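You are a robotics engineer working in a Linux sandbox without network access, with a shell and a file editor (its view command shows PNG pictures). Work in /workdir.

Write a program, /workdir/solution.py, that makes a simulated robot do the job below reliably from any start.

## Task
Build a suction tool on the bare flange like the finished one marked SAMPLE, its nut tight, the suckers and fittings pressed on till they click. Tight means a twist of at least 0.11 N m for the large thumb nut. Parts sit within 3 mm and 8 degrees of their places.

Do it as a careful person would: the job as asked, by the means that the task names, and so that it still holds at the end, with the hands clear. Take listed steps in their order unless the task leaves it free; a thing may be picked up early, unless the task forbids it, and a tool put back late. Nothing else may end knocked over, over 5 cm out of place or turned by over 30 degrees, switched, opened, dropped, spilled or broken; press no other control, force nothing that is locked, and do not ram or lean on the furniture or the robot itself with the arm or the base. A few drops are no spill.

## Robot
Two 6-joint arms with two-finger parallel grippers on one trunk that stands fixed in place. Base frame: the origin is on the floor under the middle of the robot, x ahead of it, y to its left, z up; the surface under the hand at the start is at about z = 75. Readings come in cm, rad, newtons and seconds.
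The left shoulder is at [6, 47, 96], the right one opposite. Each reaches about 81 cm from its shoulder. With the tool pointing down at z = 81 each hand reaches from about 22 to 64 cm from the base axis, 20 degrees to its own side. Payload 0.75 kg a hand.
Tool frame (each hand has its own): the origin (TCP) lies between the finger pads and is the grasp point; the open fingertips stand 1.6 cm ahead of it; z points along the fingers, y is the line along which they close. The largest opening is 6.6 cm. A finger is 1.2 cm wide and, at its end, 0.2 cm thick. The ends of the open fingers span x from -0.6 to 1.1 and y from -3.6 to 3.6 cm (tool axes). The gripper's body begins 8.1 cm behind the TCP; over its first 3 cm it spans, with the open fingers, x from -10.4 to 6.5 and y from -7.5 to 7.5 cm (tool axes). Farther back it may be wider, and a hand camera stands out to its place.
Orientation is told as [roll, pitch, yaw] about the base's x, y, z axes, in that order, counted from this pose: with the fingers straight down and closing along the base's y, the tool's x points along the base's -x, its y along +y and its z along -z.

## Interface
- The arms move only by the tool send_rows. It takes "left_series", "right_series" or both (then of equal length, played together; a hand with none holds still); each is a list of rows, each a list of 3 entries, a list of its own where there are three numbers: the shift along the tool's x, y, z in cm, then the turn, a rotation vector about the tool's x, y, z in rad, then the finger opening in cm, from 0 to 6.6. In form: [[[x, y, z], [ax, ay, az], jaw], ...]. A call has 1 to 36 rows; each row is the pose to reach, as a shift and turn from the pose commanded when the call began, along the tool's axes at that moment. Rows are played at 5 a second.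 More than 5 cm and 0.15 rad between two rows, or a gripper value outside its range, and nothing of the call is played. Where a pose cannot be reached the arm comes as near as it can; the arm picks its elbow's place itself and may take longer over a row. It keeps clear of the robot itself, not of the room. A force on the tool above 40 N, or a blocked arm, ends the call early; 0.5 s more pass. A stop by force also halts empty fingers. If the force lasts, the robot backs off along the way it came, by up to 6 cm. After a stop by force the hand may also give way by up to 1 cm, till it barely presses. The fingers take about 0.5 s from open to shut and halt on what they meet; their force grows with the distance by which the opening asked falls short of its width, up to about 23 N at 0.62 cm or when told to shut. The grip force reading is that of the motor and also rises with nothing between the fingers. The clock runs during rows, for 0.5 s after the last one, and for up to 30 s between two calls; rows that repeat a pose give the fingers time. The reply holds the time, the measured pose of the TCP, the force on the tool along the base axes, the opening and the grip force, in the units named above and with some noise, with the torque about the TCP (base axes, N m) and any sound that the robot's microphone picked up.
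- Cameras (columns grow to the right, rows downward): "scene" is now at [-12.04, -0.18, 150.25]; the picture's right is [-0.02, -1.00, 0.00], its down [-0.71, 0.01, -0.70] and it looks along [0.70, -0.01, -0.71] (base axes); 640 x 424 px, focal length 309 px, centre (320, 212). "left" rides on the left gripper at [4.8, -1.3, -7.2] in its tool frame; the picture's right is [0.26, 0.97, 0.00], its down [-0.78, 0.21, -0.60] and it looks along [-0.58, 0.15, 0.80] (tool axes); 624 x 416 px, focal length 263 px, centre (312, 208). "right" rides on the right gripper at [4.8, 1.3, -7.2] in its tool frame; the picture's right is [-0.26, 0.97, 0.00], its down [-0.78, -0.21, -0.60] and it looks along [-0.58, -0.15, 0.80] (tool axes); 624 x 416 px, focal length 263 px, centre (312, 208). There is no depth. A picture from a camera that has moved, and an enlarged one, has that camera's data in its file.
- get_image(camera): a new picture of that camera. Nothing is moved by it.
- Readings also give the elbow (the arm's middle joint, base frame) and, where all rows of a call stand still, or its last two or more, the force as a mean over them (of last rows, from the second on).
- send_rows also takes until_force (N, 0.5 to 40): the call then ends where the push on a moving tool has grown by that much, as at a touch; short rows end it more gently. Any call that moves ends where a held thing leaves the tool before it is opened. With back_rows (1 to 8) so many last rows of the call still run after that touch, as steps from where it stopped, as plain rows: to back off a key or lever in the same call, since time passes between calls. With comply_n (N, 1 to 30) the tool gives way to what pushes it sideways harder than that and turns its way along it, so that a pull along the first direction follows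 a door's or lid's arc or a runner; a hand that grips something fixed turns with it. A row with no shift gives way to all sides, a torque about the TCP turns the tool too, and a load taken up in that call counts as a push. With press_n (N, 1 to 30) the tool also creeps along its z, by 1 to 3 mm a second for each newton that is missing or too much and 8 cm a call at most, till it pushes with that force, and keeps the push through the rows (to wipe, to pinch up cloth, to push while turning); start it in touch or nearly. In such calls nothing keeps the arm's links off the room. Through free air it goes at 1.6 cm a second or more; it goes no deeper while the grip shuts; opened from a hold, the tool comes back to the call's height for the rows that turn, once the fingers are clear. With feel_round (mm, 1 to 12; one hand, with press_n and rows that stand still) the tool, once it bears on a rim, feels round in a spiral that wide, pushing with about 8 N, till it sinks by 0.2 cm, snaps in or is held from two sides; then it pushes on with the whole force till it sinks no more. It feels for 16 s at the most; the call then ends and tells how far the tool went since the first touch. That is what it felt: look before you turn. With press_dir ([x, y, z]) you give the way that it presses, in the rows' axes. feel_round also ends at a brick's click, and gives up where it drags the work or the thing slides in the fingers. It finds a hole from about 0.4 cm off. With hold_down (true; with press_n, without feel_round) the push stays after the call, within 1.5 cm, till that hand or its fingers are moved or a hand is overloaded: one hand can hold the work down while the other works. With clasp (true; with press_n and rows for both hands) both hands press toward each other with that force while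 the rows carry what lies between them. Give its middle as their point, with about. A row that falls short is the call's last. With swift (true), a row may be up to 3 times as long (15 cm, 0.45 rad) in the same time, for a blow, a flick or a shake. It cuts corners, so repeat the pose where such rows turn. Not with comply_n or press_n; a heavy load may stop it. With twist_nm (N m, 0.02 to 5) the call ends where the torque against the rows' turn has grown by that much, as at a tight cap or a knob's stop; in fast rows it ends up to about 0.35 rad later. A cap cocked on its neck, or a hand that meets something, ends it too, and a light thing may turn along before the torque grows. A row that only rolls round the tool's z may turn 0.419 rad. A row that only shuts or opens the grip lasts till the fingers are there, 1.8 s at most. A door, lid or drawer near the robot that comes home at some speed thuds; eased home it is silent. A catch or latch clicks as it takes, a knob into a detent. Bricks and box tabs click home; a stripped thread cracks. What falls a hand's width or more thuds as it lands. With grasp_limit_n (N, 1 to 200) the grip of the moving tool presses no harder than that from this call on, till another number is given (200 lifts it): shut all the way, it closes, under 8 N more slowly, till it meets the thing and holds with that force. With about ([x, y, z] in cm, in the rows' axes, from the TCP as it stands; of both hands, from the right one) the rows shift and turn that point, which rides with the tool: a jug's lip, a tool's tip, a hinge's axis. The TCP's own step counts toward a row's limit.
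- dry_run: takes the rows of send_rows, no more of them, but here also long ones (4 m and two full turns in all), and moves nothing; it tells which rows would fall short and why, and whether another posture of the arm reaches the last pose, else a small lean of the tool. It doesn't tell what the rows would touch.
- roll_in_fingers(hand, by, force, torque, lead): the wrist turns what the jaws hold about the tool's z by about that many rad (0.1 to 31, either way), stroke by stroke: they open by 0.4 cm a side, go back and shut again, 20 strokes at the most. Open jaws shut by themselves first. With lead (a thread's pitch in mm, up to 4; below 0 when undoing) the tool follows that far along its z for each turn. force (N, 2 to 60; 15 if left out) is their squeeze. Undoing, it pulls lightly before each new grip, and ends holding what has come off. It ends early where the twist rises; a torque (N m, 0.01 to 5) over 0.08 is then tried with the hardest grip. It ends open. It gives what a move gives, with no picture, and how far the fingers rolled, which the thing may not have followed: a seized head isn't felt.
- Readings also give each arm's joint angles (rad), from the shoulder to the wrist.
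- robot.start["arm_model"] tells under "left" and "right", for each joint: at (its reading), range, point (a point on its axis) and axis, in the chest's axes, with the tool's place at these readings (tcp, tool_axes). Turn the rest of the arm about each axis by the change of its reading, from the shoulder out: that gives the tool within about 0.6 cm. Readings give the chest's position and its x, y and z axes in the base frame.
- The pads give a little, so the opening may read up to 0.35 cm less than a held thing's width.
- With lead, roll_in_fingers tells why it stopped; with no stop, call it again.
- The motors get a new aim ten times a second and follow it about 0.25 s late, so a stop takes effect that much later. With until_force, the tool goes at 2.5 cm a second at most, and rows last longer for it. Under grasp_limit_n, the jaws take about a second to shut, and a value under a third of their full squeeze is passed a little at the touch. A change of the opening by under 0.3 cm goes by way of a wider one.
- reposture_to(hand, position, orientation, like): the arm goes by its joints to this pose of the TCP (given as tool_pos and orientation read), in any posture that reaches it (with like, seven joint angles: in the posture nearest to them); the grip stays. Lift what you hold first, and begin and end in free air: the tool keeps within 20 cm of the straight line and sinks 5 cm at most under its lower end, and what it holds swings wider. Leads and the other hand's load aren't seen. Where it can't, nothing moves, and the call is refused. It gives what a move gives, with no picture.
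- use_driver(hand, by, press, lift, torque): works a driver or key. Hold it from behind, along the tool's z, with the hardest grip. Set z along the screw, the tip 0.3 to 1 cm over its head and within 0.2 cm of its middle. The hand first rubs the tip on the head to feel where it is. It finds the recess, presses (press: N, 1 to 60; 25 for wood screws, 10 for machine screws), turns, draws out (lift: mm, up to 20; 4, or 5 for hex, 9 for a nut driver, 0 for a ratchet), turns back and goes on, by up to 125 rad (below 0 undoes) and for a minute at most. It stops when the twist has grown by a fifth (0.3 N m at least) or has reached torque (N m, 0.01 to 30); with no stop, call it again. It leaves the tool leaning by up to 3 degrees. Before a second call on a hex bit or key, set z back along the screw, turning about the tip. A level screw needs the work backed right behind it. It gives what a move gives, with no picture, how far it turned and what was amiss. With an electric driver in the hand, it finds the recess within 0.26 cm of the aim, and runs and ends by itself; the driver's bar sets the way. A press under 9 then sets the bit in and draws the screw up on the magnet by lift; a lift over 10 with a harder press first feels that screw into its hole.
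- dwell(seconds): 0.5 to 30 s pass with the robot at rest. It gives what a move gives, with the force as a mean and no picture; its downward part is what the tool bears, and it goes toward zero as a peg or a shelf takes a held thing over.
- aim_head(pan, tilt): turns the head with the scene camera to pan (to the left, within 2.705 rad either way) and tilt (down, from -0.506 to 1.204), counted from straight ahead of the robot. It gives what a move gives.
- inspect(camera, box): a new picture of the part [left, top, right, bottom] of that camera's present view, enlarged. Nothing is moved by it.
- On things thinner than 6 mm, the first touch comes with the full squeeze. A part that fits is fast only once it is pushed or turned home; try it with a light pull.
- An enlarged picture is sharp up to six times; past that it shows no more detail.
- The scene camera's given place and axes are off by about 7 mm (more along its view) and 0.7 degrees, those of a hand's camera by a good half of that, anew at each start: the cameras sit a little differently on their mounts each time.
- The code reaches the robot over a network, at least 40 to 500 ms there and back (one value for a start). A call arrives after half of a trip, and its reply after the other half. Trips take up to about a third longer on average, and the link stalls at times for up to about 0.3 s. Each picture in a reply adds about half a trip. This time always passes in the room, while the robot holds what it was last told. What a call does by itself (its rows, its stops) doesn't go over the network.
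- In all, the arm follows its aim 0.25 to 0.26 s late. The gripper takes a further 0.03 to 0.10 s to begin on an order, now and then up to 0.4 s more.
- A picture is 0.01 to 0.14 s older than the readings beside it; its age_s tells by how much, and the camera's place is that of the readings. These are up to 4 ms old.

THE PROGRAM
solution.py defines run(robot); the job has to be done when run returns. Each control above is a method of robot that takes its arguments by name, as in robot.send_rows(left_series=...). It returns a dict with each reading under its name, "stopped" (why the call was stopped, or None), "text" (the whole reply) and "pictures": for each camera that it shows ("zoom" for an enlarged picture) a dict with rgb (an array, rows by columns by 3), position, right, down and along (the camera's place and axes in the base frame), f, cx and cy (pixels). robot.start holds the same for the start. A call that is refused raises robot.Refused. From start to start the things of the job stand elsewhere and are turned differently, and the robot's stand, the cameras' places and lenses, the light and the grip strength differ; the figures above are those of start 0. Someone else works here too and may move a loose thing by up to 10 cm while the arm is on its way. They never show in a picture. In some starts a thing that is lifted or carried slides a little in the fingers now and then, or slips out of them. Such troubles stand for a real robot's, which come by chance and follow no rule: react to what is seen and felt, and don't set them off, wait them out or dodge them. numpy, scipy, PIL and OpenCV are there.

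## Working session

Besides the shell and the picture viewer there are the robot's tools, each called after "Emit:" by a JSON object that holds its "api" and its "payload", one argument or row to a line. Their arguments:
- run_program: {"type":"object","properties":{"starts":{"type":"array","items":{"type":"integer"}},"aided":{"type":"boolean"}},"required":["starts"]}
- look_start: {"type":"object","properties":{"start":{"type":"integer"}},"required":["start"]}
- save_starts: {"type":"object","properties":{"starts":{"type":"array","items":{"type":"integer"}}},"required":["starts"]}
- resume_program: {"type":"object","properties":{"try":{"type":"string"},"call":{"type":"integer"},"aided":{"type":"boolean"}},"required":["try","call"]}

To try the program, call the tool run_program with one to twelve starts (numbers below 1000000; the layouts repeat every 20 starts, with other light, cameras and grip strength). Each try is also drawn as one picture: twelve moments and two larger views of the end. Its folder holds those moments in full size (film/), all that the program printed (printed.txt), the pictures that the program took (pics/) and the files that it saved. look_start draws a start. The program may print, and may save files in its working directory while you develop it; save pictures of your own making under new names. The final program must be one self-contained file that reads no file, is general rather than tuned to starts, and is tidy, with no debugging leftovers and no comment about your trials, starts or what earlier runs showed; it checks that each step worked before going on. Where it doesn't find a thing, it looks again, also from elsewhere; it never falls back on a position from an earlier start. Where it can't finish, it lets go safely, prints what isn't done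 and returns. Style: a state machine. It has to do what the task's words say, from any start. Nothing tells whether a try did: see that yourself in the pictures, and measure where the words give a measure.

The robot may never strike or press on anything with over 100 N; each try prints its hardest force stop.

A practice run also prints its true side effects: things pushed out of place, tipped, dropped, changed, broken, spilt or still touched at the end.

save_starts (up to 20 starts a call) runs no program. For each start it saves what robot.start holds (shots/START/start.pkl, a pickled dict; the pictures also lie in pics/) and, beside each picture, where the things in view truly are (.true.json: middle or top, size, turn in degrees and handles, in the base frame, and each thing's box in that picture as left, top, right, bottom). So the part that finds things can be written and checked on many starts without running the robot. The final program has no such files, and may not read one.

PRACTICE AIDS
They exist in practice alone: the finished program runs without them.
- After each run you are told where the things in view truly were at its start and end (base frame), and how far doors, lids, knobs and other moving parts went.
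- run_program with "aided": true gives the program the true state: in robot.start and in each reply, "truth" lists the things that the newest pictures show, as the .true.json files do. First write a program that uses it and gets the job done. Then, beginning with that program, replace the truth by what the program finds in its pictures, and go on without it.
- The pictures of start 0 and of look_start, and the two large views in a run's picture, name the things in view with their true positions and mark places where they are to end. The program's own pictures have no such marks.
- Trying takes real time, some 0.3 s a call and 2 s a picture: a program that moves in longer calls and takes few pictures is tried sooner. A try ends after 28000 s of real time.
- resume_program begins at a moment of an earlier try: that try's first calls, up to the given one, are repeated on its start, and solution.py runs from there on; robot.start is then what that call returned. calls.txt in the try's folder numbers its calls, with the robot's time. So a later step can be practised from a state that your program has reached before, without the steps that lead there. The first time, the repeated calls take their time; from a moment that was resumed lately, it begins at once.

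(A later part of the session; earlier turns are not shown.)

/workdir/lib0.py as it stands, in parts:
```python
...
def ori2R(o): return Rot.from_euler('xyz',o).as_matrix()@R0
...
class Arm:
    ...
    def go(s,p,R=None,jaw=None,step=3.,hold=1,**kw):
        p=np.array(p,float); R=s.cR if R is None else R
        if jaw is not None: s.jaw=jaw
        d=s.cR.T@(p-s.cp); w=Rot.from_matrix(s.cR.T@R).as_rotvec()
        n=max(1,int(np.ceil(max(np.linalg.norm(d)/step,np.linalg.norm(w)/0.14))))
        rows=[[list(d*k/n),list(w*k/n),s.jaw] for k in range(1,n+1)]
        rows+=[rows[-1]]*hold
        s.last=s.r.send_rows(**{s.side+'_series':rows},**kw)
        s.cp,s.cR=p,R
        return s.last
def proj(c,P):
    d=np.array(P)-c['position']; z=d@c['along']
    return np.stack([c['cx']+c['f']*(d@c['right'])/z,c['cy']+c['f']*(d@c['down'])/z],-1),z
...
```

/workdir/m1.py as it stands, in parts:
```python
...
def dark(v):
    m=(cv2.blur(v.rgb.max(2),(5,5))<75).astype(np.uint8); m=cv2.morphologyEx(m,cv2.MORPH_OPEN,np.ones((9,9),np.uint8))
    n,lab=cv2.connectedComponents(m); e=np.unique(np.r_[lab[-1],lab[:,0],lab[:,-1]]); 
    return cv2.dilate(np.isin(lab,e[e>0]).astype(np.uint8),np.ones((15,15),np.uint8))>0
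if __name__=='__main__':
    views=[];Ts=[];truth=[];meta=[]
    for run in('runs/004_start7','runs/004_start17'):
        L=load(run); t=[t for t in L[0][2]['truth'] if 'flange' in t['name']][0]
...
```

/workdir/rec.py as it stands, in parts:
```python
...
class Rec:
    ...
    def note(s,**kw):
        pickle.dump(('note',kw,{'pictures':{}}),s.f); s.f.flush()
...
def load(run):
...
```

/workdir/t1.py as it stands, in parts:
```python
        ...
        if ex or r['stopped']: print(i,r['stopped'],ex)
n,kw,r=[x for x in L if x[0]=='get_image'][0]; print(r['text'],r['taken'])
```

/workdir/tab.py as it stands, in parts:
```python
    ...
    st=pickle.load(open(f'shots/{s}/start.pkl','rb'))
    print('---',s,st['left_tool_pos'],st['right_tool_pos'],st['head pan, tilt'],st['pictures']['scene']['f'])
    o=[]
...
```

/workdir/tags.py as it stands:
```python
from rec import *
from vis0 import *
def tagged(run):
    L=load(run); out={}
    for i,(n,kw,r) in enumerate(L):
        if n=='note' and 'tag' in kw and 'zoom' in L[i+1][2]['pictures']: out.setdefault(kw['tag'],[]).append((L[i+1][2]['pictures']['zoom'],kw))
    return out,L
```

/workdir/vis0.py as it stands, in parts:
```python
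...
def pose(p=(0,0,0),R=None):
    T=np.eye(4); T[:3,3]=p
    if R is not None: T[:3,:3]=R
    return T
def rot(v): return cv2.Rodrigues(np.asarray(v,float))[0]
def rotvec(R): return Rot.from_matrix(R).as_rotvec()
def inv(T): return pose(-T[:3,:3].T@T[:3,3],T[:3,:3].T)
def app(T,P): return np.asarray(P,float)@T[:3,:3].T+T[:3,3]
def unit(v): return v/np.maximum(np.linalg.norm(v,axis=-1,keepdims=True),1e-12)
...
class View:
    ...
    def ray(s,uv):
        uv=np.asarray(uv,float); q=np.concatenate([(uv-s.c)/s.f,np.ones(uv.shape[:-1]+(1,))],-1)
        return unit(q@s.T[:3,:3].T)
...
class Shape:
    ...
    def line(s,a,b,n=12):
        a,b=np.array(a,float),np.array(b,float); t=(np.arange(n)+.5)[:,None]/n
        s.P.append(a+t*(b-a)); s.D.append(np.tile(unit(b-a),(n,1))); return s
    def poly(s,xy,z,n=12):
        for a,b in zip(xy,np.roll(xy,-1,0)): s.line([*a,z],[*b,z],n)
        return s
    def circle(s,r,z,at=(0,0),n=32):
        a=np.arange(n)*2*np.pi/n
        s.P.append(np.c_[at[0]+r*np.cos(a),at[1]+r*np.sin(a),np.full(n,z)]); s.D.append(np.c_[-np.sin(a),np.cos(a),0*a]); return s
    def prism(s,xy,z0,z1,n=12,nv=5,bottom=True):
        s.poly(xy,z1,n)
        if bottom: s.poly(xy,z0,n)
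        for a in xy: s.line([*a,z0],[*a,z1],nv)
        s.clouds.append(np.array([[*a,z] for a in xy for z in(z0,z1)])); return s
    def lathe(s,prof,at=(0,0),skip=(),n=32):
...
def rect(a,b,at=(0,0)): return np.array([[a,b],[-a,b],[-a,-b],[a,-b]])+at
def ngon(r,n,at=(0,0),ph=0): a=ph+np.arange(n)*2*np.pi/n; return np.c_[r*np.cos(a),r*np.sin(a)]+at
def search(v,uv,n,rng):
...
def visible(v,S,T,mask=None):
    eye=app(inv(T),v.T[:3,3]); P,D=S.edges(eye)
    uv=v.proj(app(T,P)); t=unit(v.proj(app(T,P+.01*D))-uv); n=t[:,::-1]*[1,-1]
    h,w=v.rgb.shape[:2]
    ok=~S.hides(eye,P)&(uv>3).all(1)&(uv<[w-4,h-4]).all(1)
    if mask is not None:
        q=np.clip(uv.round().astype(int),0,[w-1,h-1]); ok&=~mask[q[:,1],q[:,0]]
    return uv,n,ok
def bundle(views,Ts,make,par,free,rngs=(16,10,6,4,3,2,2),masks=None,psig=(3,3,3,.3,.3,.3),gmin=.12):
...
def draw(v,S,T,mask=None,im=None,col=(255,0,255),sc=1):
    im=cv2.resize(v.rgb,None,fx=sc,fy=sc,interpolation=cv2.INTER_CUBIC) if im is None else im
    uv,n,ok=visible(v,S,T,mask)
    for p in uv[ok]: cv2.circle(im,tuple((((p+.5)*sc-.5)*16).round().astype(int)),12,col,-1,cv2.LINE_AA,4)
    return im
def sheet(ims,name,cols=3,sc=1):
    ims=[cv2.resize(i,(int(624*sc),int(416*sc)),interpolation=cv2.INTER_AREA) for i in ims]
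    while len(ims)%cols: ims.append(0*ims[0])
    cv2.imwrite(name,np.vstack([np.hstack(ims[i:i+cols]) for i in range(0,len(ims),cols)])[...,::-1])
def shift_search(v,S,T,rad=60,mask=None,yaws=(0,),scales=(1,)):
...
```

View /workdir/v/a.png

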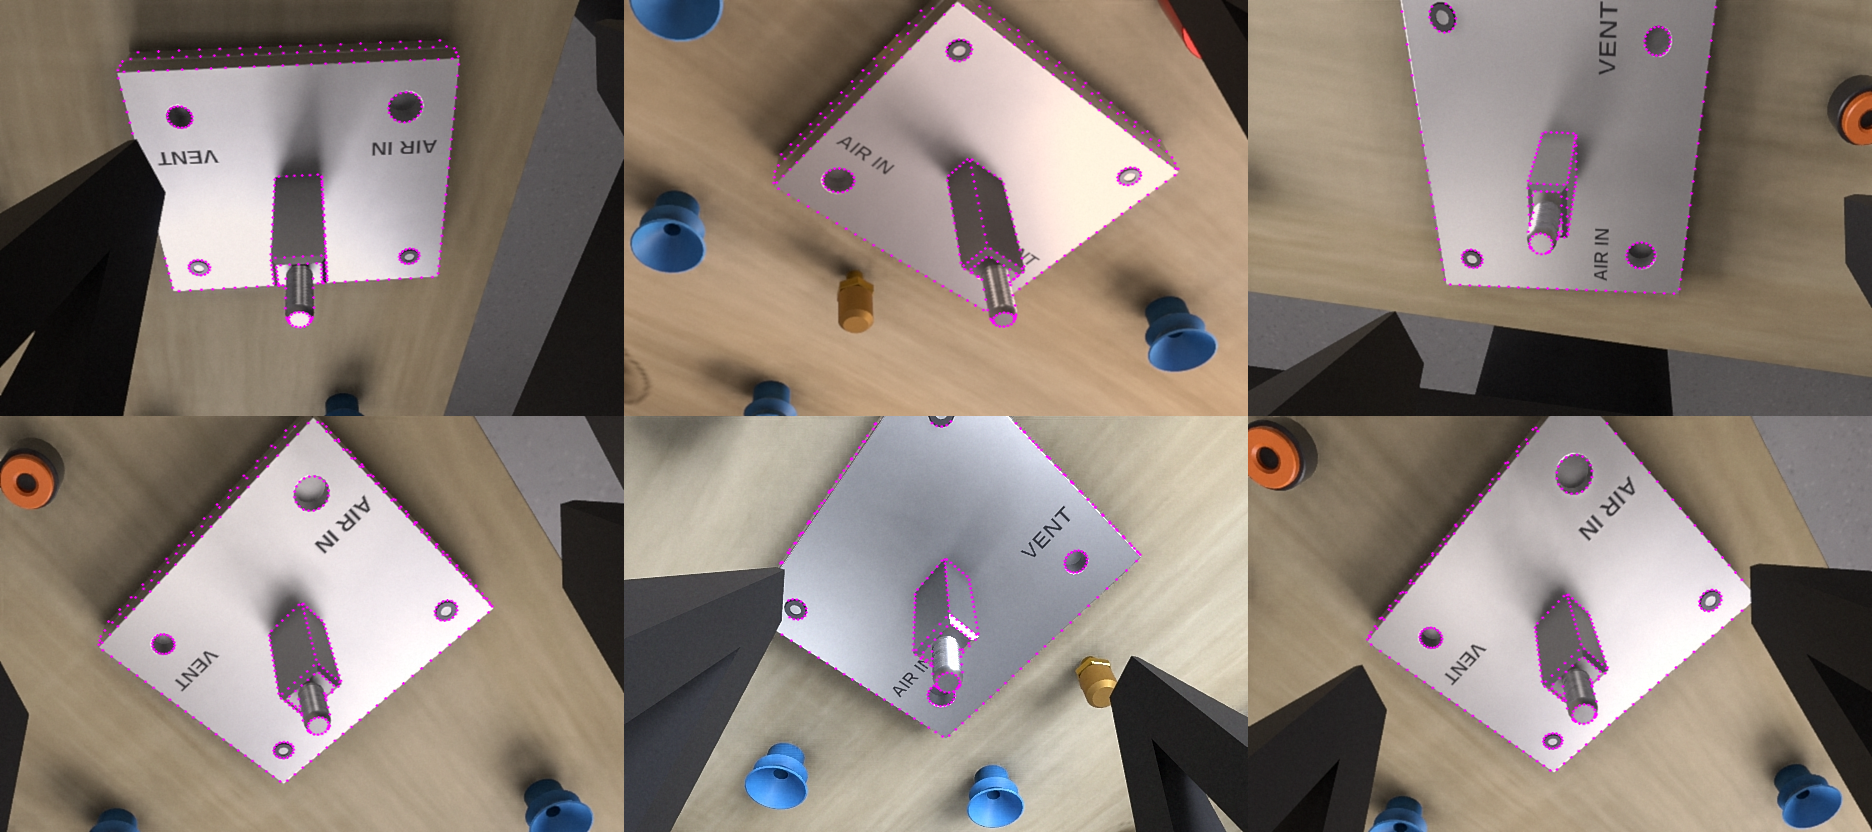

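```bash
cd /workdir; cat > m3.py <<'E'
from vis0 import *
from lib0 import ori2R
import pickle
from scipy.optimize import least_squares
np.set_printoptions(precision=2,suppress=True,linewidth=200)
VT,Ts,truth,meta,Q,par=pickle.load(open('/tmp/fl.pkl','rb'))
def fk(m,q):
    T=np.eye(4)
    for a,p,d in zip(m['axis'],m['point'],np.array(q)-m['at']):
        R=rot(unit(np.array(a))*d); T=T@pose(p-R@p,R)
    T=T@pose(m['tcp'],Rot.from_matrix(np.array(m['tool_axes']).T).as_matrix()); T[2,3]+=96
    return T
for g in range(8):
    I=[i for i in range(17*g,17*g+17) if Q[i]>.66]
    side=meta[I[0]][1]; m=meta[I[0]][3][side]
    D=[]
    for i in I:
        r=meta[i][2]; Tt=pose(r[side+'_tool_pos'],ori2R(r[side+'_orientation']))
        M=inv(Tt)@VT[i]; true=truth[i]@inv(Ts[i])@Tt
        D.append((np.array(r[side+'_joint angles']),Tt,true))
        if g in(2,3): print(i%17,D[-1][0][[0,1,3,4,5,6]],'dp',true[:3,3]-Tt[:3,3],'drot(base)',np.degrees(rotvec(true[:3,:3]@Tt[:3,:3].T)),'fk',fk(m,D[-1][0])[:3,3]-Tt[:3,3])
    def res(x,pr=True):
        o=[]
        for q,Tt,true in D:
            dq=np.insert(x[:6],2,0)
            P=fk(m,q+dq)@inv(fk(m,q))@Tt@pose(x[6:9],rot(x[9:12]))
            o.append(np.r_[P[:3,3]-true[:3,3]+x[12:15],np.degrees(rotvec(P[:3,:3]@true[:3,:3].T)+[0,0,x[15]])*.2])
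        if not pr: return np.array(o)
        return np.r_[np.ravel(o),x*.05/np.r_[[.05]*6,[.3]*3,[.005]*3,[.04]*3,.005]]
    x=least_squares(res,np.zeros(16)).x
    print(meta[I[0]][0],side,'dq',np.degrees(x[:6]),'mount',x[6:9],np.degrees(x[9:12]),'rms',res(x,False).std(0)*[1,1,1,5,5,5],'raw',np.sqrt((res(0*x,False)**2).mean(0))*[1,1,1,5,5,5])
print(M.round(4))
E
python3 m3.py
```

```text
runs/006_start1 left dq [-0.2   0.22 -0.29  0.31  0.71 -0.48] mount [-0.1  0.  -0.3] [-0.04 -0.12  0.01] rms [0.02 0.01 0.02 0.05 0.06 0.02] raw [0.07 0.11 0.24 0.3  0.57 0.24]
runs/006_start1 right dq [ 0.39 -0.29  0.3   0.24 -1.57  1.42] mount [-0.18  0.15 -0.11] [-0.15 -0.23  0.02] rms [0.04 0.04 0.04 0.09 0.06 0.05] raw [0.26 0.63 0.28 1.71 0.67 1.13]
0 [ 1.07  0.42  1.61 -0.01  1.12  0.01] dp [-0.69 -0.54  0.56] drot(base) [-3.57  0.72  5.82] fk [-0.03  0.01  0.01]
1 [ 1.07  0.46  1.6  -0.01  1.08 -0.  ] dp [-0.66 -0.56  0.59] drot(base) [-3.55  0.71  5.9 ] fk [-0.02 -0.04  0.01]
2 [ 1.08  0.22  1.68 -0.    1.24 -0.  ] dp [-0.7  -0.46  0.5 ] drot(base) [-3.68  0.83  5.59] fk [-0.02 -0.04  0.06]
3 [ 1.07 -0.05  2.46  0.02  0.23 -0.01] dp [-0.45 -0.11  0.74] drot(base) [-4.62  2.32  5.58] fk [-0.04 -0.02  0.  ]
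4 [ 1.07 -0.56  2.59  0.01  0.59 -0.01] dp [-0.65 -0.09  0.63] drot(base) [-4.87  2.84  5.01] fk [-0.01  0.01 -0.01]
5 [ 1.08  0.05  2.04 -0.01  1.05  0.01] dp [-0.74 -0.47  0.47] drot(base) [-3.56  0.77  5.88] fk [ 0.04  0.03 -0.06]
6 [ 1.08  0.5   1.49 -0.    1.41 -0.  ] dp [-0.71 -0.61  0.32] drot(base) [-3.01 -0.29  5.6 ] fk [-0.02 -0.04  0.02]
7 [ 1.2   0.42  1.65 -0.31  1.14  0.27] dp [-0.98 -0.56  0.36] drot(base) [-4.64  0.74  5.08] fk [ 0.   -0.01  0.02]
8 [ 0.94  0.38  1.68  0.32  1.13 -0.28] dp [-0.33 -0.48  0.65] drot(base) [-1.97  0.79  6.28] fk [0.03 0.   0.02]
9 [1.13 0.33 1.77 0.01 1.06 0.86] dp [-0.79 -0.57  0.57] drot(base) [-3.56  0.91  5.88] fk [0.04 0.05 0.01]
11 [1.13 0.49 1.38 0.   1.27 2.45] dp [-0.75 -0.63  0.71] drot(base) [-4.16  1.2   5.6 ] fk [ 0.06  0.03 -0.01]
12 [ 1.08  0.46  1.56 -0.01  1.14  0.02] dp [-0.66 -0.55  0.55] drot(base) [-3.55  0.7   5.73] fk [-0.01  0.02 -0.04]
13 [ 1.    0.32  1.76  0.01  1.06 -0.87] dp [-0.54 -0.49  0.5 ] drot(base) [-3.59  0.46  5.92] fk [-0.02 -0.01 -0.03]
14 [ 0.98  0.33  1.72  0.    1.08 -1.69] dp [-0.49 -0.59  0.52] drot(base) [-3.57  0.35  5.88] fk [-0.   -0.04  0.03]
15 [ 1.01  0.48  1.39  0.    1.27 -2.46] dp [-0.51 -0.64  0.58] drot(base) [-3.7   0.68  5.6 ] fk [-0.05 -0.03  0.01]
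16 [ 1.07  0.46  1.56 -0.01  1.14 -0.01] dp [-0.65 -0.58  0.54] drot(base) [-3.53  0.71  5.76] fk [0.01 0.01 0.02]
runs/006_start11 left dq [ 0.12 -1.17  1.38  2.33 -3.06  4.95] mount [ 0.08 -0.03 -0.28] [ 0.13  0.02 -0.06] rms [0.05 0.06 0.07 0.15 0.1  0.1 ] raw [0.66 0.52 0.56 3.75 1.15 5.7 ]
0 [ 1.15  0.71  1.1  -0.    1.34  0.  ] dp [ 0.16  1.33 -0.34] drot(base) [ 2.86  0.67 -3.49] fk [ 0.01 -0.02 -0.04]
1 [ 1.15  0.75  1.09 -0.01  1.3   0.  ] dp [ 0.18  1.34 -0.33] drot(base) [ 2.79  0.62 -3.58] fk [0.03 0.   0.01]
2 [ 1.15  0.5   1.25 -0.    1.4   0.  ] dp [ 0.06  1.43 -0.37] drot(base) [ 2.74  0.57 -3.48] fk [ 0.04 -0.01  0.03]
5 [ 1.16  0.3   1.68 -0.    1.16  0.01] dp [ 0.05  1.39 -0.29] drot(base) [ 2.85  0.61 -3.89] fk [-0.01 -0.01  0.01]
6 [ 1.16  0.84  0.89 -0.    1.68  0.  ] dp [ 0.08  1.31 -0.79] drot(base) [ 2.52  0.1  -3.41] fk [-0.01  0.01  0.02]
7 [ 1.04  0.7   1.18  0.3   1.33 -0.19] dp [ 0.33  1.36 -0.28] drot(base) [ 2.32  0.49 -4.42] fk [ 0.02 -0.03 -0.02]
8 [ 1.26  0.65  1.21 -0.29  1.31  0.2 ] dp [ 0.03  1.24 -0.44] drot(base) [ 3.41  0.86 -2.95] fk [ 0.03  0.   -0.01]
9 [ 1.1   0.59  1.32 -0.01  1.24 -0.85] dp [-0.48  1.66 -0.29] drot(base) [ 2.89  0.72 -3.74] fk [ 0.01 -0.01  0.04]
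10 [ 1.08  0.6   1.26  0.01  1.26 -1.68] dp [-1.16  1.36 -0.25] drot(base) [ 2.81  0.93 -3.62] fk [-0.05  0.01 -0.01]
11 [ 1.1   0.86  0.72  0.01  1.56 -2.45] dp [-1.46  0.67 -0.33] drot(base) [ 2.45  1.1  -3.08] fk [-0.04  0.04 -0.  ]
12 [ 1.15  0.76  1.05 -0.    1.35 -0.02] dp [ 0.16  1.36 -0.37] drot(base) [ 2.78  0.58 -3.55] fk [-0.02  0.05  0.03]
13 [ 1.22  0.59  1.31 -0.01  1.24  0.87] dp [ 0.33  0.65 -0.35] drot(base) [ 2.62  0.63 -3.61] fk [ 0.04  0.01 -0.03]
14 [ 1.23  0.59  1.27 -0.    1.26  1.67] dp [ 0.    0.03 -0.39] drot(base) [ 2.2   0.75 -3.64] fk [ 0.03  0.01 -0.03]
15 [ 1.21  0.87  0.7  -0.    1.57  2.45] dp [-0.7  -0.27 -0.42] drot(base) [ 2.09  0.93 -3.11] fk [-0.01  0.02  0.04]
16 [1.16 0.75 1.06 0.01 1.35 0.02] dp [ 0.19  1.34 -0.38] drot(base) [ 2.75  0.56 -3.6 ] fk [ 0.02 -0.03  0.01]
runs/006_start11 right dq [ 0.13 -0.18  0.67  1.86 -2.39  2.89] mount [-0.9  -0.29  0.18] [ 0.05 -0.41  0.02] rms [0.05 0.05 0.03 0.12 0.06 0.07] raw [0.55 1.21 0.39 2.69 0.71 3.56]
runs/006_start6 left dq [-0.36  0.44 -0.19 -0.93  1.42  0.15] mount [-0.13  0.23 -0.1 ] [-0.01  0.2   0.  ] rms [0.03 0.04 0.04 0.04 0.06 0.04] raw [0.54 0.56 0.18 2.03 0.23 0.2 ]
runs/006_start6 right dq [-1.76 -0.46  0.28  3.76  1.09 -2.57] mount [-0.32 -0.38  0.76] [-0.19 -0.41 -0.03] rms [0.05 0.04 0.02 0.08 0.12 0.08] raw [0.55 0.52 0.5  1.17 3.54 0.58]
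runs/006_start7 left dq [ 1.39  0.08  0.37 -3.01 -2.   -3.29] mount [-0.02  0.   -0.2 ] [-0.18 -0.12  0.03] rms [0.06 0.04 0.04 0.05 0.1  0.06] raw [0.18 0.58 0.15 0.52 3.45 5.44]
runs/006_start7 right dq [-0.03 -0.02 -0.   -0.47  0.39  3.37] mount [-0.23 -0.33  0.32] [-0.12 -0.16  0.03] rms [0.03 0.03 0.05 0.06 0.1  0.08] raw [0.49 0.24 0.32 0.62 0.62 2.94]
[[-0.25 -0.78 -0.58  4.84]
 [ 0.97 -0.2  -0.15  1.36]
 [ 0.   -0.6   0.8  -7.33]
 [ 0.    0.    0.    1.  ]]
```

```bash
cd /workdir; cat > m4.py <<'E'
from tags import *
from lib0 import ori2R
from scipy.optimize import least_squares
np.set_printoptions(precision=3,suppress=True,linewidth=200)
L=load('runs/004_start7')
dM=pose([-.23,-.33,.32],rot(np.radians([-.12,-.16,.03])))
V=[];Z=[]
for n,kw,r in L[:18]:
    if n=='send_rows': last=r
    if n in('get_image','inspect'):
        v=View(list(r['pictures'].values())[0]); Tt=pose(last['right_tool_pos'],ori2R(last['right_orientation']))
        v.T=dM@inv(Tt)@v.T; v.w=last['right_gripper_width']; (V if n=='get_image' else Z).append(v)
def tri(obs,sg):
    f=lambda P:np.concatenate([v.proj(P+[0,sg*v.w/2,0])-uv for v,uv in obs])
    s=least_squares(f,np.zeros(3)); return s.x,abs(s.fun).max()
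if __name__=='__main__':
    print([v.w for v in V])
    print('neg tip front',tri([(Z[0],(138,167)),(Z[2],(864-624,142))],-1))
    print('neg tip back',tri([(Z[0],(161,210)),(Z[2],(881-624,187))],-1))
    print('pos tip front',tri([(Z[0],(509,73)),(Z[2],(1015-624,104))],1))
    print('pos tip back',tri([(Z[0],(511,127)),(Z[2],(1023-624,153))],1))
    ims=[]
    for v in V[:4]:
        im=(255*(cv2.resize(v.rgb,None,fx=1.5,fy=1.5)/255)**.55).astype(np.uint8)
        for x in range(0,624,50):
            cv2.putText(im,str(x),(int(x*1.5),10),0,.35,(255,0,0))
            for y in range(0,416,50): cv2.circle(im,(int(x*1.5),int(y*1.5)),1,(255,0,0))
        ims.append(im)
    sheet(ims,'v/a.png',2,1.5)
E
python3 m4.py
```

```text
[6.6, 4.5, 2.7, 1.5, 0.0]
neg tip front (array([0.898, 0.032, 1.403]), np.float64(0.7465688507730874))
neg tip back (array([-0.1  ,  0.01 ,  1.464]), np.float64(1.1249566661731194))
pos tip front (array([0.893, 0.017, 1.47 ]), np.float64(0.04199805617503216))
pos tip back (array([-0.051, -0.002,  1.424]), np.float64(0.8479186523750002))
```

View /workdir/v/a.png

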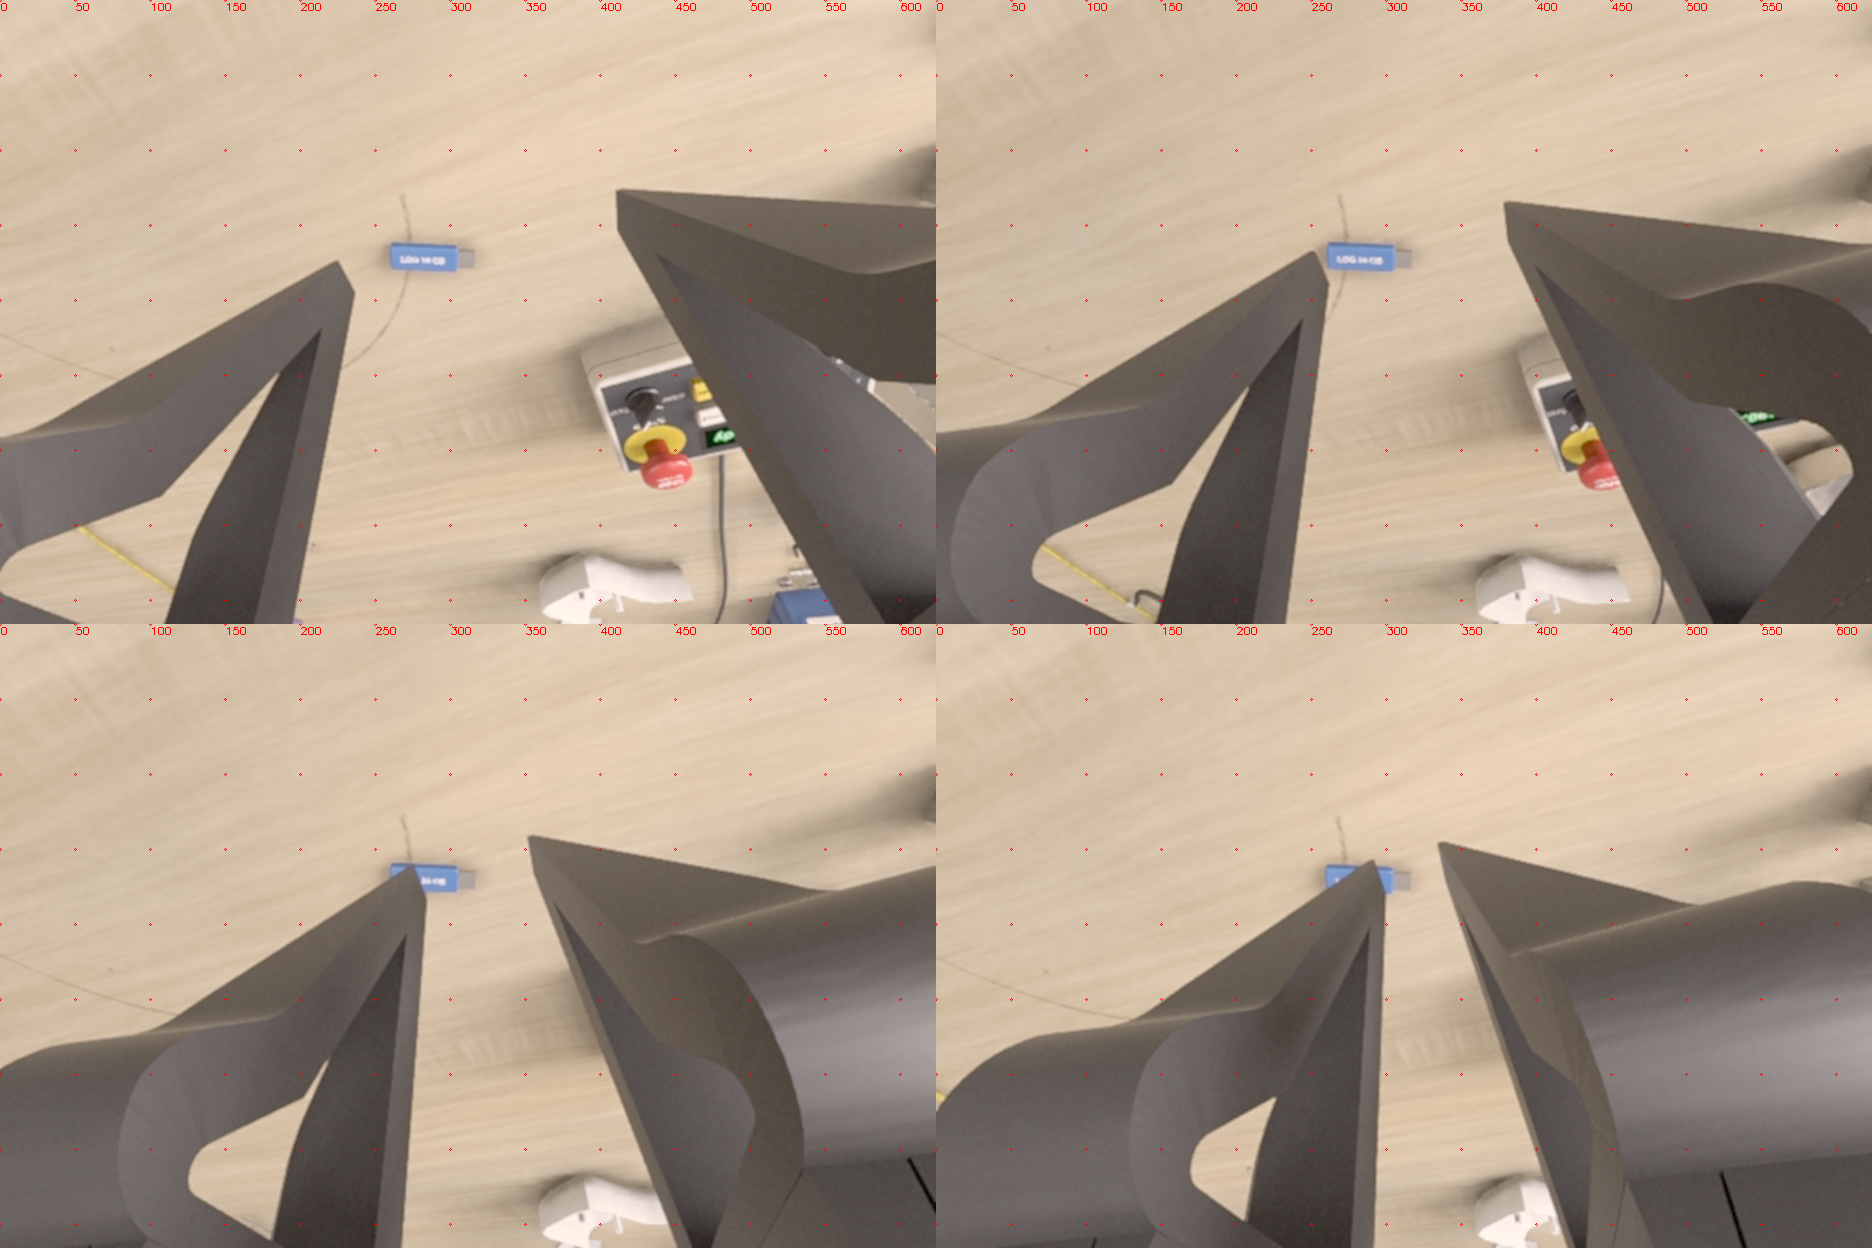

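```bash
cd /workdir; cat > m5.py <<'E'
from m4 import *
def ony(v,uv,sg):
    d=v.ray(uv); e=v.T[:3,3]; return e+d*(sg*v.w/2-e[1])/d[1]
print('apex',ony(V[0],(214,219),-1),ony(V[0],(437,169),1))
print('back',ony(V[0],(196,414),-1),ony(V[0],(578,414),1))
print('front',ony(V[0],(100,272),-1),ony(V[1],(487,198),1), 'bulge',ony(V[2],(130,277),-1),ony(V[2],(80,360),-1),ony(V[2],(95,305),-1))
def fing(p,w):
    S=Shape()
    for sg in(1,-1):
        f=lambda x,y,z:[x,sg*(w/2+y),z]
        S.line(f(p['xf'],p['t'],p['zt']),f(p['xf2'],p['t2'],-2.5),30)
        S.line(f(p['xf'],p['y0'],p['zt']),f(p['xb'],p['y0'],p['ztb']),10)
        S.line(f(p['xb'],p['y0'],p['ztb']),f(p['xb2'],p['y1'],-4),30)
        if w>4: S.line(f(p['xf'],p['y0'],p['zt']),f(p['xf2'],p['y0']*.3+p['y1']*.7,-2.5),30)
    return S
par=dict(xf=.9,xb=-.08,zt=1.45,ztb=1.45,t=.1,t2=1.7,xf2=2.1,xb2=-1.6,y0=0,y1=0)
import vis0
views=V[:4]+Z[:4]; keys=list(par)
for rng in(30,20,12,8,4,3,2):
    obs=[]
    for v in views:
        S=fing(par,v.w); uv,n,ok=visible(v,S,np.eye(4)); d,g=search(v,uv,n,rng); ok&=g>.1
        obs.append((v,ok,uv+d[:,None]*n,n))
    x0=np.array([par[k] for k in keys])
    def res(x):
        p=dict(zip(keys,x)); return np.r_[np.concatenate([((v.proj(np.vstack(fing(p,v.w).P))-q)*n).sum(1)[ok] for v,ok,q,n in obs]),(x-x0)*3]
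    s=least_squares(res,x0,loss='cauchy',f_scale=rng/5); par=dict(zip(keys,s.x))
print({k:round(float(v),3) for k,v in par.items()},np.median(abs(s.fun)))
ims=[draw(v,fing(par,v.w),np.eye(4)) for v in (V[0],V[2],Z[0])]
# parts
TT={}
for run in('runs/005_start0','runs/005_start10'):
    T,L=tagged(run)
    for k,l in T.items():
        nm=k.replace(' hole','').replace(' pin','')
        t=[t for t in L[0][2]['truth'] if t['name']==nm]
        if t:
            for c,kw in l: TT.setdefault(nm,[]).append((View(c),pose([*t[0]['centre'][:2],75],rot([0,0,np.radians(t[0]['yaw'])])),k))
def arm(p):
    S=Shape().prism(rect(6.8,1.3),0,p['h'],n=20,nv=3).poly(rect(p['a'],p['b']),p['h'],8)
    for sg in(1,-1):
        at=np.array([sg*p['x'],0]); S.prism(ngon(p['hr'],6,at,p['ph']),p['h'],p['hz'],3,3)
        S.lathe([(p['pr'],p['hz']),(p['pr'],p['pz']),(p['pr2'],p['pz2'])],at,n=16)
    return S
M={'red collar':(lambda p:Shape().lathe([(1.5,0),(1.5,p['h'])],n=48).circle(p['r'],p['h2']),dict(h=2.35,r=1.1,h2=2.4)),
'blue sucker':(lambda p:Shape().lathe([(p['r0'],0),(p['r0'],p['z1']),(p['r2'],p['z2']),(p['r3'],p['z3']),(1.35,p['z4'])],skip=(1,3),n=48).circle(p['ri'],p['z4']),dict(r0=.8,z1=.9,r2=1.15,z2=1.15,r3=.8,z3=1.45,z4=2.1,ri=1.27)),
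'large thumb nut':(lambda p:Shape().lathe([(p['r0'],0),(p['r0'],p['z1']),(1.22,p['z1']),(1.22,p['h'])],skip=(1,),n=48).circle(p['ri'],p['h']),dict(r0=.85,z1=.4,h=1.4,ri=.45)),
'black hose fitting':(lambda p:Shape().lathe([(p['r0'],0),(p['r0'],p['z1']),(.9,p['z1']),(.9,p['z2']),(p['r3'],p['z2']),(p['r3'],p['h'])],skip=(1,)).circle(p['ri'],p['h']),dict(r0=.48,z1=.8,z2=2,r3=.72,h=2.45,ri=.32)),
'brass silencer':(lambda p:Shape().lathe([(p['r0'],0),(p['r0'],p['z1'])],skip=(1,)).prism(ngon(.8,6),p['z1'],p['z2'],4,2).lathe([(p['r'],p['z2']),(p['r'],p['z3']),(p['r4'],p['h'])]),dict(r0=.33,z1=.8,z2=1.1,r=.65,z3=2.35,r4=.45,h=2.6)),
'black cross arm':(arm,dict(h=1,a=.86,b=.61,x=5.6,hr=.69,ph=0,hz=2.3,pr=.3,pz=3,pr2=.18,pz2=3.2)),
'white cross arm':(arm,dict(h=1,a=.61,b=.86,x=5.6,hr=.69,ph=0,hz=1.3,pr=.3,pz=2,pr2=.18,pz2=2.2))}
from m1 import dark
for nm,(mk,par) in M.items():
    l=[x for x in TT[nm] if x[2]==nm]; views=[x[0] for x in l]; masks=[dark(v) if 'black' not in nm else None for v in views]
    Ts=[shift_search(v,mk(par),T,190,m,(0,) if 'arm' not in nm else(-.08,-.04,0,.04,.08),(.92,.96,1,1.04,1.08)) for (v,T,_),m in zip(l,masks)]
    q=[]
    for i in range(len(Ts)):
        (Ts[i],),_,inf=bundle([views[i]],[Ts[i]],mk,par,[],masks=[masks[i]],rngs=(10,6,4,3),psig=(1,1,1,.05,.05,.05)); q.append(inf['inl']*inf['n'])
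    I=[i for i in range(len(Ts)) if q[i]>.4*max(q)]
    T2,par,inf=bundle([views[i] for i in I],[Ts[i] for i in I],mk,par,list(par),masks=[masks[i] for i in I],rngs=(8,6,5,4,3,3,2),psig=(1,1,1,.05,.05,.05),gmin=.07)
    print(nm,len(I),{k:round(float(v),3) for k,v in par.items()},round(inf['med'],2),round(inf['inl'],2))
    ims+=[draw(views[I[j]],mk(par),T2[j]) for j in(1,-2)]
sheet(ims[:1]+ims[2:],'v/a.png',4,.75)
E
time python3 m5.py
```

```text
apex [ 0.393 -3.3   -0.612] [ 0.584  3.3   -0.855]
back [-1.548 -3.3   -5.063] [-0.45   3.3   -5.821]
front [ 2.198 -3.3   -4.125] [ 2.854  2.25  -4.907] bulge [ 3.064 -1.35  -5.279] [ 3.018 -1.35  -6.046] [ 3.191 -1.35  -5.673]
{'xf': 0.874, 'xb': -0.152, 'zt': 1.521, 'ztb': 1.524, 't': 0.159, 't2': 1.258, 'xf2': 2.037, 'xb2': -2.154, 'y0': 0.01, 'y1': 0.569} 0.372598490401952
red collar 8 {'h': 2.35, 'r': 1.088, 'h2': 2.391} 0.22 0.83
blue sucker 5 {'r0': 0.853, 'z1': 0.904, 'r2': 1.2, 'z2': 1.198, 'r3': 0.847, 'z3': 1.494, 'z4': 2.104, 'ri': 1.35} 0.14 0.95
large thumb nut 8 {'r0': 0.718, 'z1': 0.399, 'h': 1.326, 'ri': 0.436} 0.54 0.58
black hose fitting 8 {'r0': 0.485, 'z1': 0.77, 'z2': 2.0, 'r3': 0.716, 'h': 2.455, 'ri': 0.378} 0.22 0.82
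brass silencer 8 {'r0': 0.339, 'z1': 0.763, 'z2': 1.168, 'r': 0.685, 'z3': 2.392, 'r4': 0.484, 'h': 2.596} 0.23 0.77
black cross arm 8 {'h': 0.945, 'a': 0.823, 'b': 0.581, 'x': 5.624, 'hr': 0.661, 'ph': -0.108, 'hz': 2.338, 'pr': 0.295, 'pz': 3.048, 'pr2': 0.198, 'pz2': 3.159} 0.35 0.69
white cross arm 6 {'h': 0.999, 'a': 0.568, 'b': 0.814, 'x': 5.609, 'hr': 0.639, 'ph': -0.016, 'hz': 1.44, 'pr': 0.297, 'pz': 2.098, 'pr2': 0.199, 'pz2': 2.196} 0.22 0.79
real	0m24.895s
user	0m28.489s
sys	0m1.111s
```

View /workdir/v/a.png

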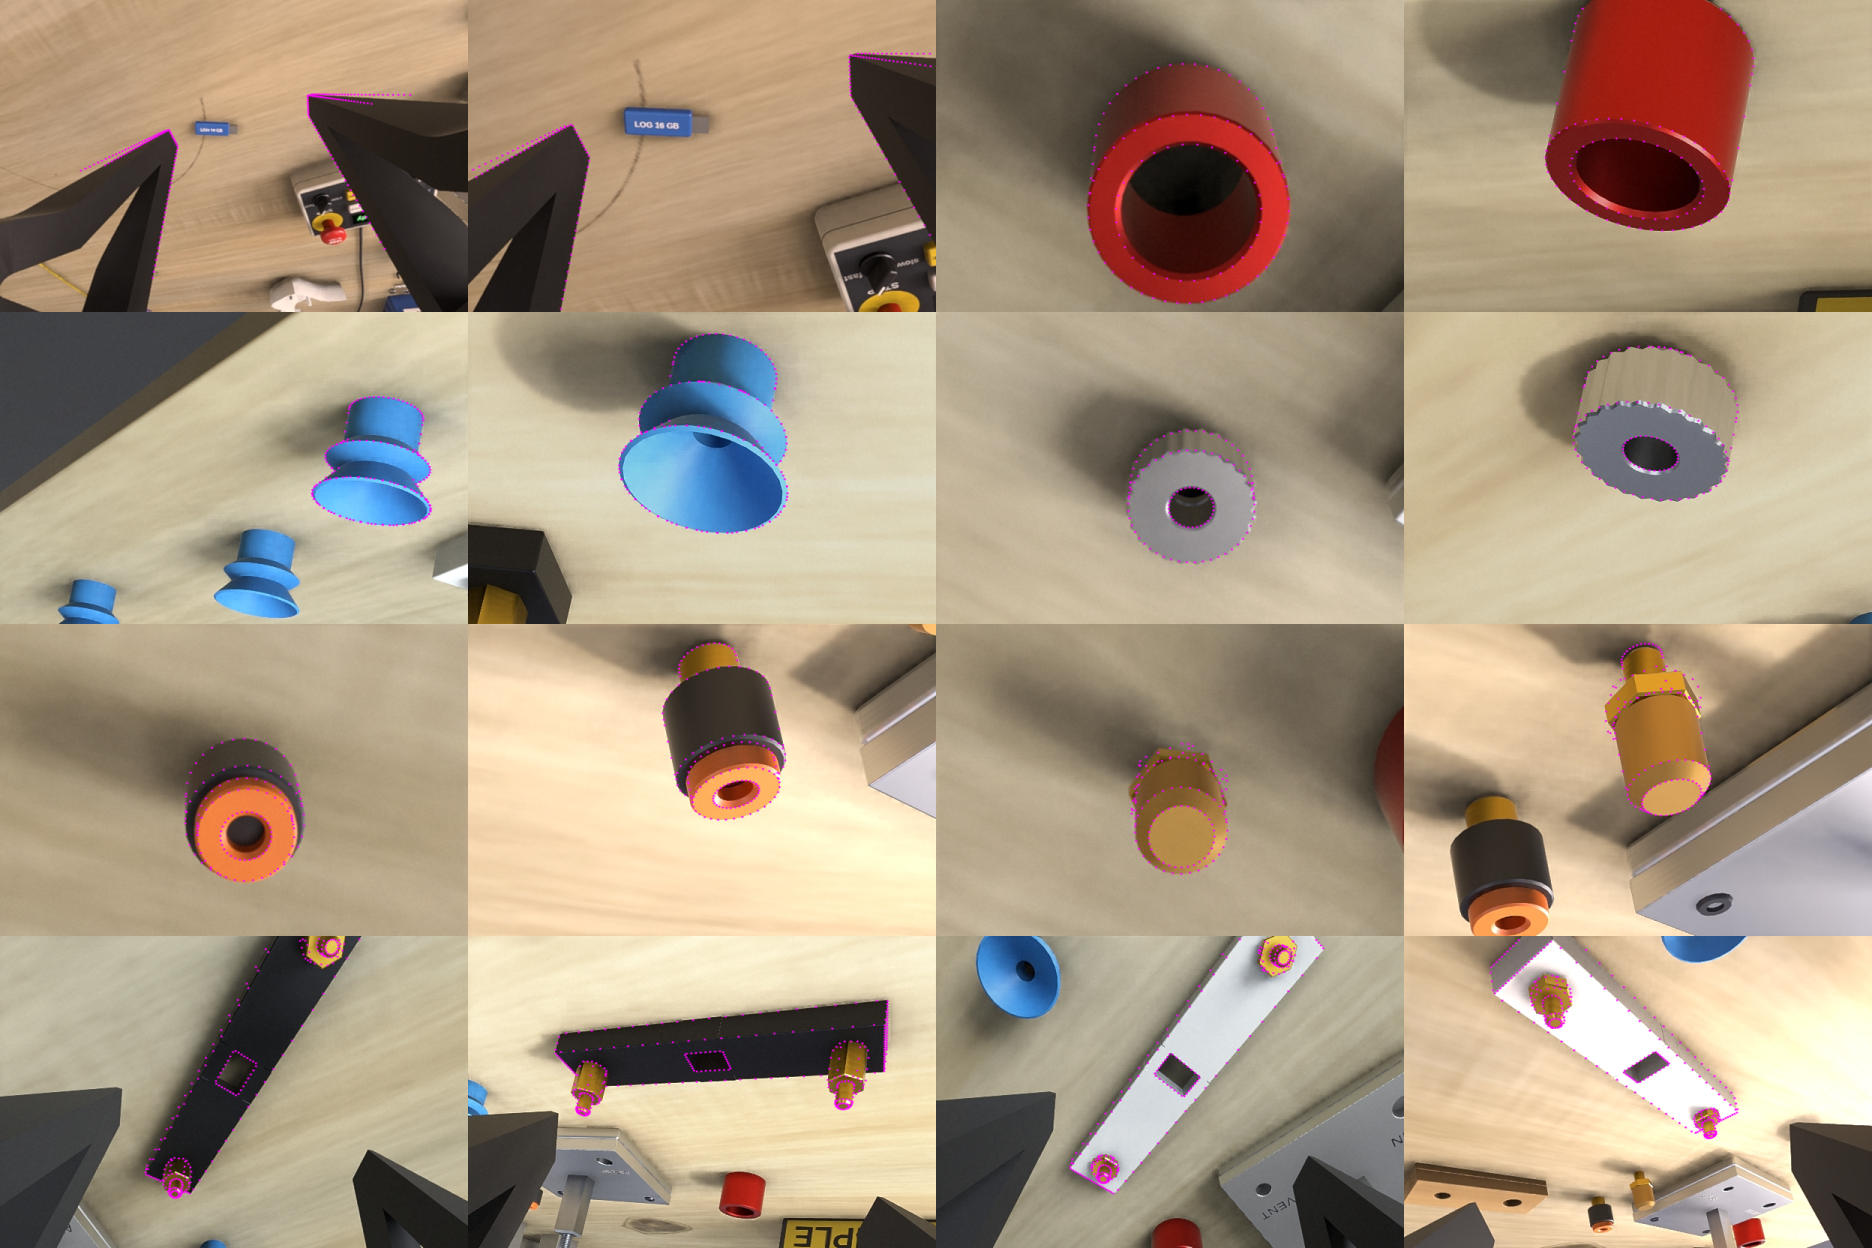

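```bash
cd /workdir; python3 - <<'E'
s=open('m5.py').read().split('# parts')[0]
s=s.replace("        if w>4: S.line","        if 0: S.line").replace("t2=1.7,xf2=2.1","t2=1.9,xf2=1.9").replace("xb2=-1.6,y0=0,y1=0","xb2=-2.15,y0=0,y1=0.57")
s=s.replace("import vis0","""
def f(x):
    o=[]
    for v,uv,sg in((V[0],(30,287),-1),(V[0],(620,138),1),(V[2],(110,266),-1),(V[2],(540,176),1)):
        a,b=v.proj(np.array([[.87,sg*(v.w/2+.12),1.52],[x[0],sg*(v.w/2+x[1]),-2.5]])); t=unit(b-a); o.append((uv-a)@[t[1],-t[0]])
    return o
x=least_squares(f,[2,2]); print(x.x,x.fun); par['xf2'],par['t2']=x.x
""")
s+="""
def tri2(obs,sg): print(tri(obs,sg))
tri2([(V[0],(214,219)),(V[1],(244,212)),(V[2],(270,207)),(V[3],(289,203))],-1)
tri2([(V[0],(108,330)),(V[1],(157,322)),(V[2],(202,315))],-1)
tri2([(V[0],(100,272)),(V[1],(145,266)),(V[2],(188,260)),(V[3],(220,256))],-1)
tri2([(V[0],(570,181)),(V[1],(490,198)),(V[2],(427,212)),(V[3],(385,220))],1)
tri2([(V[1],(10,375)),(V[2],(80,362)),(V[3],(129,355))],-1)
sheet(ims,'v/a.png')
"""
open('m6.py','w').write(s)
E
python3 m6.py
cat >> lib0.py <<'E'
from vis0 import pose,rot,rotvec,inv,unit,app
def fkj(m,q):
    T=np.eye(4);ax=[]
    for a,p,d in zip(m['axis'],m['point'],np.array(q)-m['at']):
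        a=unit(np.array(a)); ax.append((T[:3,:3]@a,app(T,p)))
        R=rot(a*d); T=T@pose(p-R@p,R)
    T=T@pose(m['tcp'],Rot.from_matrix(np.array(m['tool_axes']).T).as_matrix())
    J=np.array([np.r_[np.cross(a,T[:3,3]-p),a] for a,p in ax]).T
    T[2,3]+=96
    return T,J
def ik(m,G,q):
    q=np.array(q,float)
    for i in range(10):
        T,J=fkj(m,q); q=q+np.linalg.lstsq(J,np.r_[G[:3,3]-T[:3,3],rotvec(G[:3,:3]@T[:3,:3].T)],rcond=None)[0]
    return q
E
cat > solution.py <<'E'
import os,sys,time
sys.path.insert(0,'/workdir')
from lib0 import *
from rec import Rec
def run(robot):
    robot=Rec(robot)
    L=Arm(robot,'left'); L.cR=ori2R([0,0,0]); m=robot.start['arm_model']['left']
    Arm(robot,'right').go([30,-40,105])
    robot.dry_run(left_series=[[[0,0,1],[0,0,0],6.6]])
    robot.dry_run(left_series=[[[-50,0,1],[0,0,0],6.6]])
    for pi,P in enumerate(([42,3,88],[33,15,86])):
        r=L.go(P,ori2R([0,0,-.8]))
        q0=ik(m,pose(L.cp,L.cR),r['left_joint angles'])
        seq=list(range(1,9))+list(range(7,-9,-1))+list(range(-7,9))+[8,8,8,0]
        for k in seq:
            q=q0+k*np.array([.0015,.003,0,-.0025,.003,.003,.003]); T,_=fkj(m,q)
            r=L.go(T[:3,3],T[:3,:3],hold=0)
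            robot.note(pi=pi,k=k,qc=q,qr=ik(m,pose(L.p,L.R),q),qj=r['left_joint angles'],f=r['left_force'])
E
```

```text
apex [ 0.393 -3.3   -0.612] [ 0.584  3.3   -0.855]
back [-1.548 -3.3   -5.063] [-0.45   3.3   -5.821]
front [ 2.198 -3.3   -4.125] [ 2.854  2.25  -4.907] bulge [ 3.064 -1.35  -5.279] [ 3.018 -1.35  -6.046] [ 3.191 -1.35  -5.673]
[1.487 2.35 ] [ 2.51   2.619 -1.281 -1.253]
{'xf': 0.809, 'xb': -0.151, 'zt': 1.518, 'ztb': 1.526, 't': 0.348, 't2': 1.933, 'xf2': 1.67, 'xb2': -2.153, 'y0': 0.009, 'y1': 0.568} 0.3218798195052801
(array([ 0.202, -0.191, -0.311]), np.float64(1.2270596991412788))
(array([ 0.975, -0.678, -4.37 ]), np.float64(0.7499472374973379))
(array([ 1.67 , -0.837, -3.619]), np.float64(4.147625593439329))
(array([ 1.869,  0.677, -3.831]), np.float64(1.9914062790046785))
(array([ 2.456, -0.747, -5.762]), np.float64(1.345776040023111))
```

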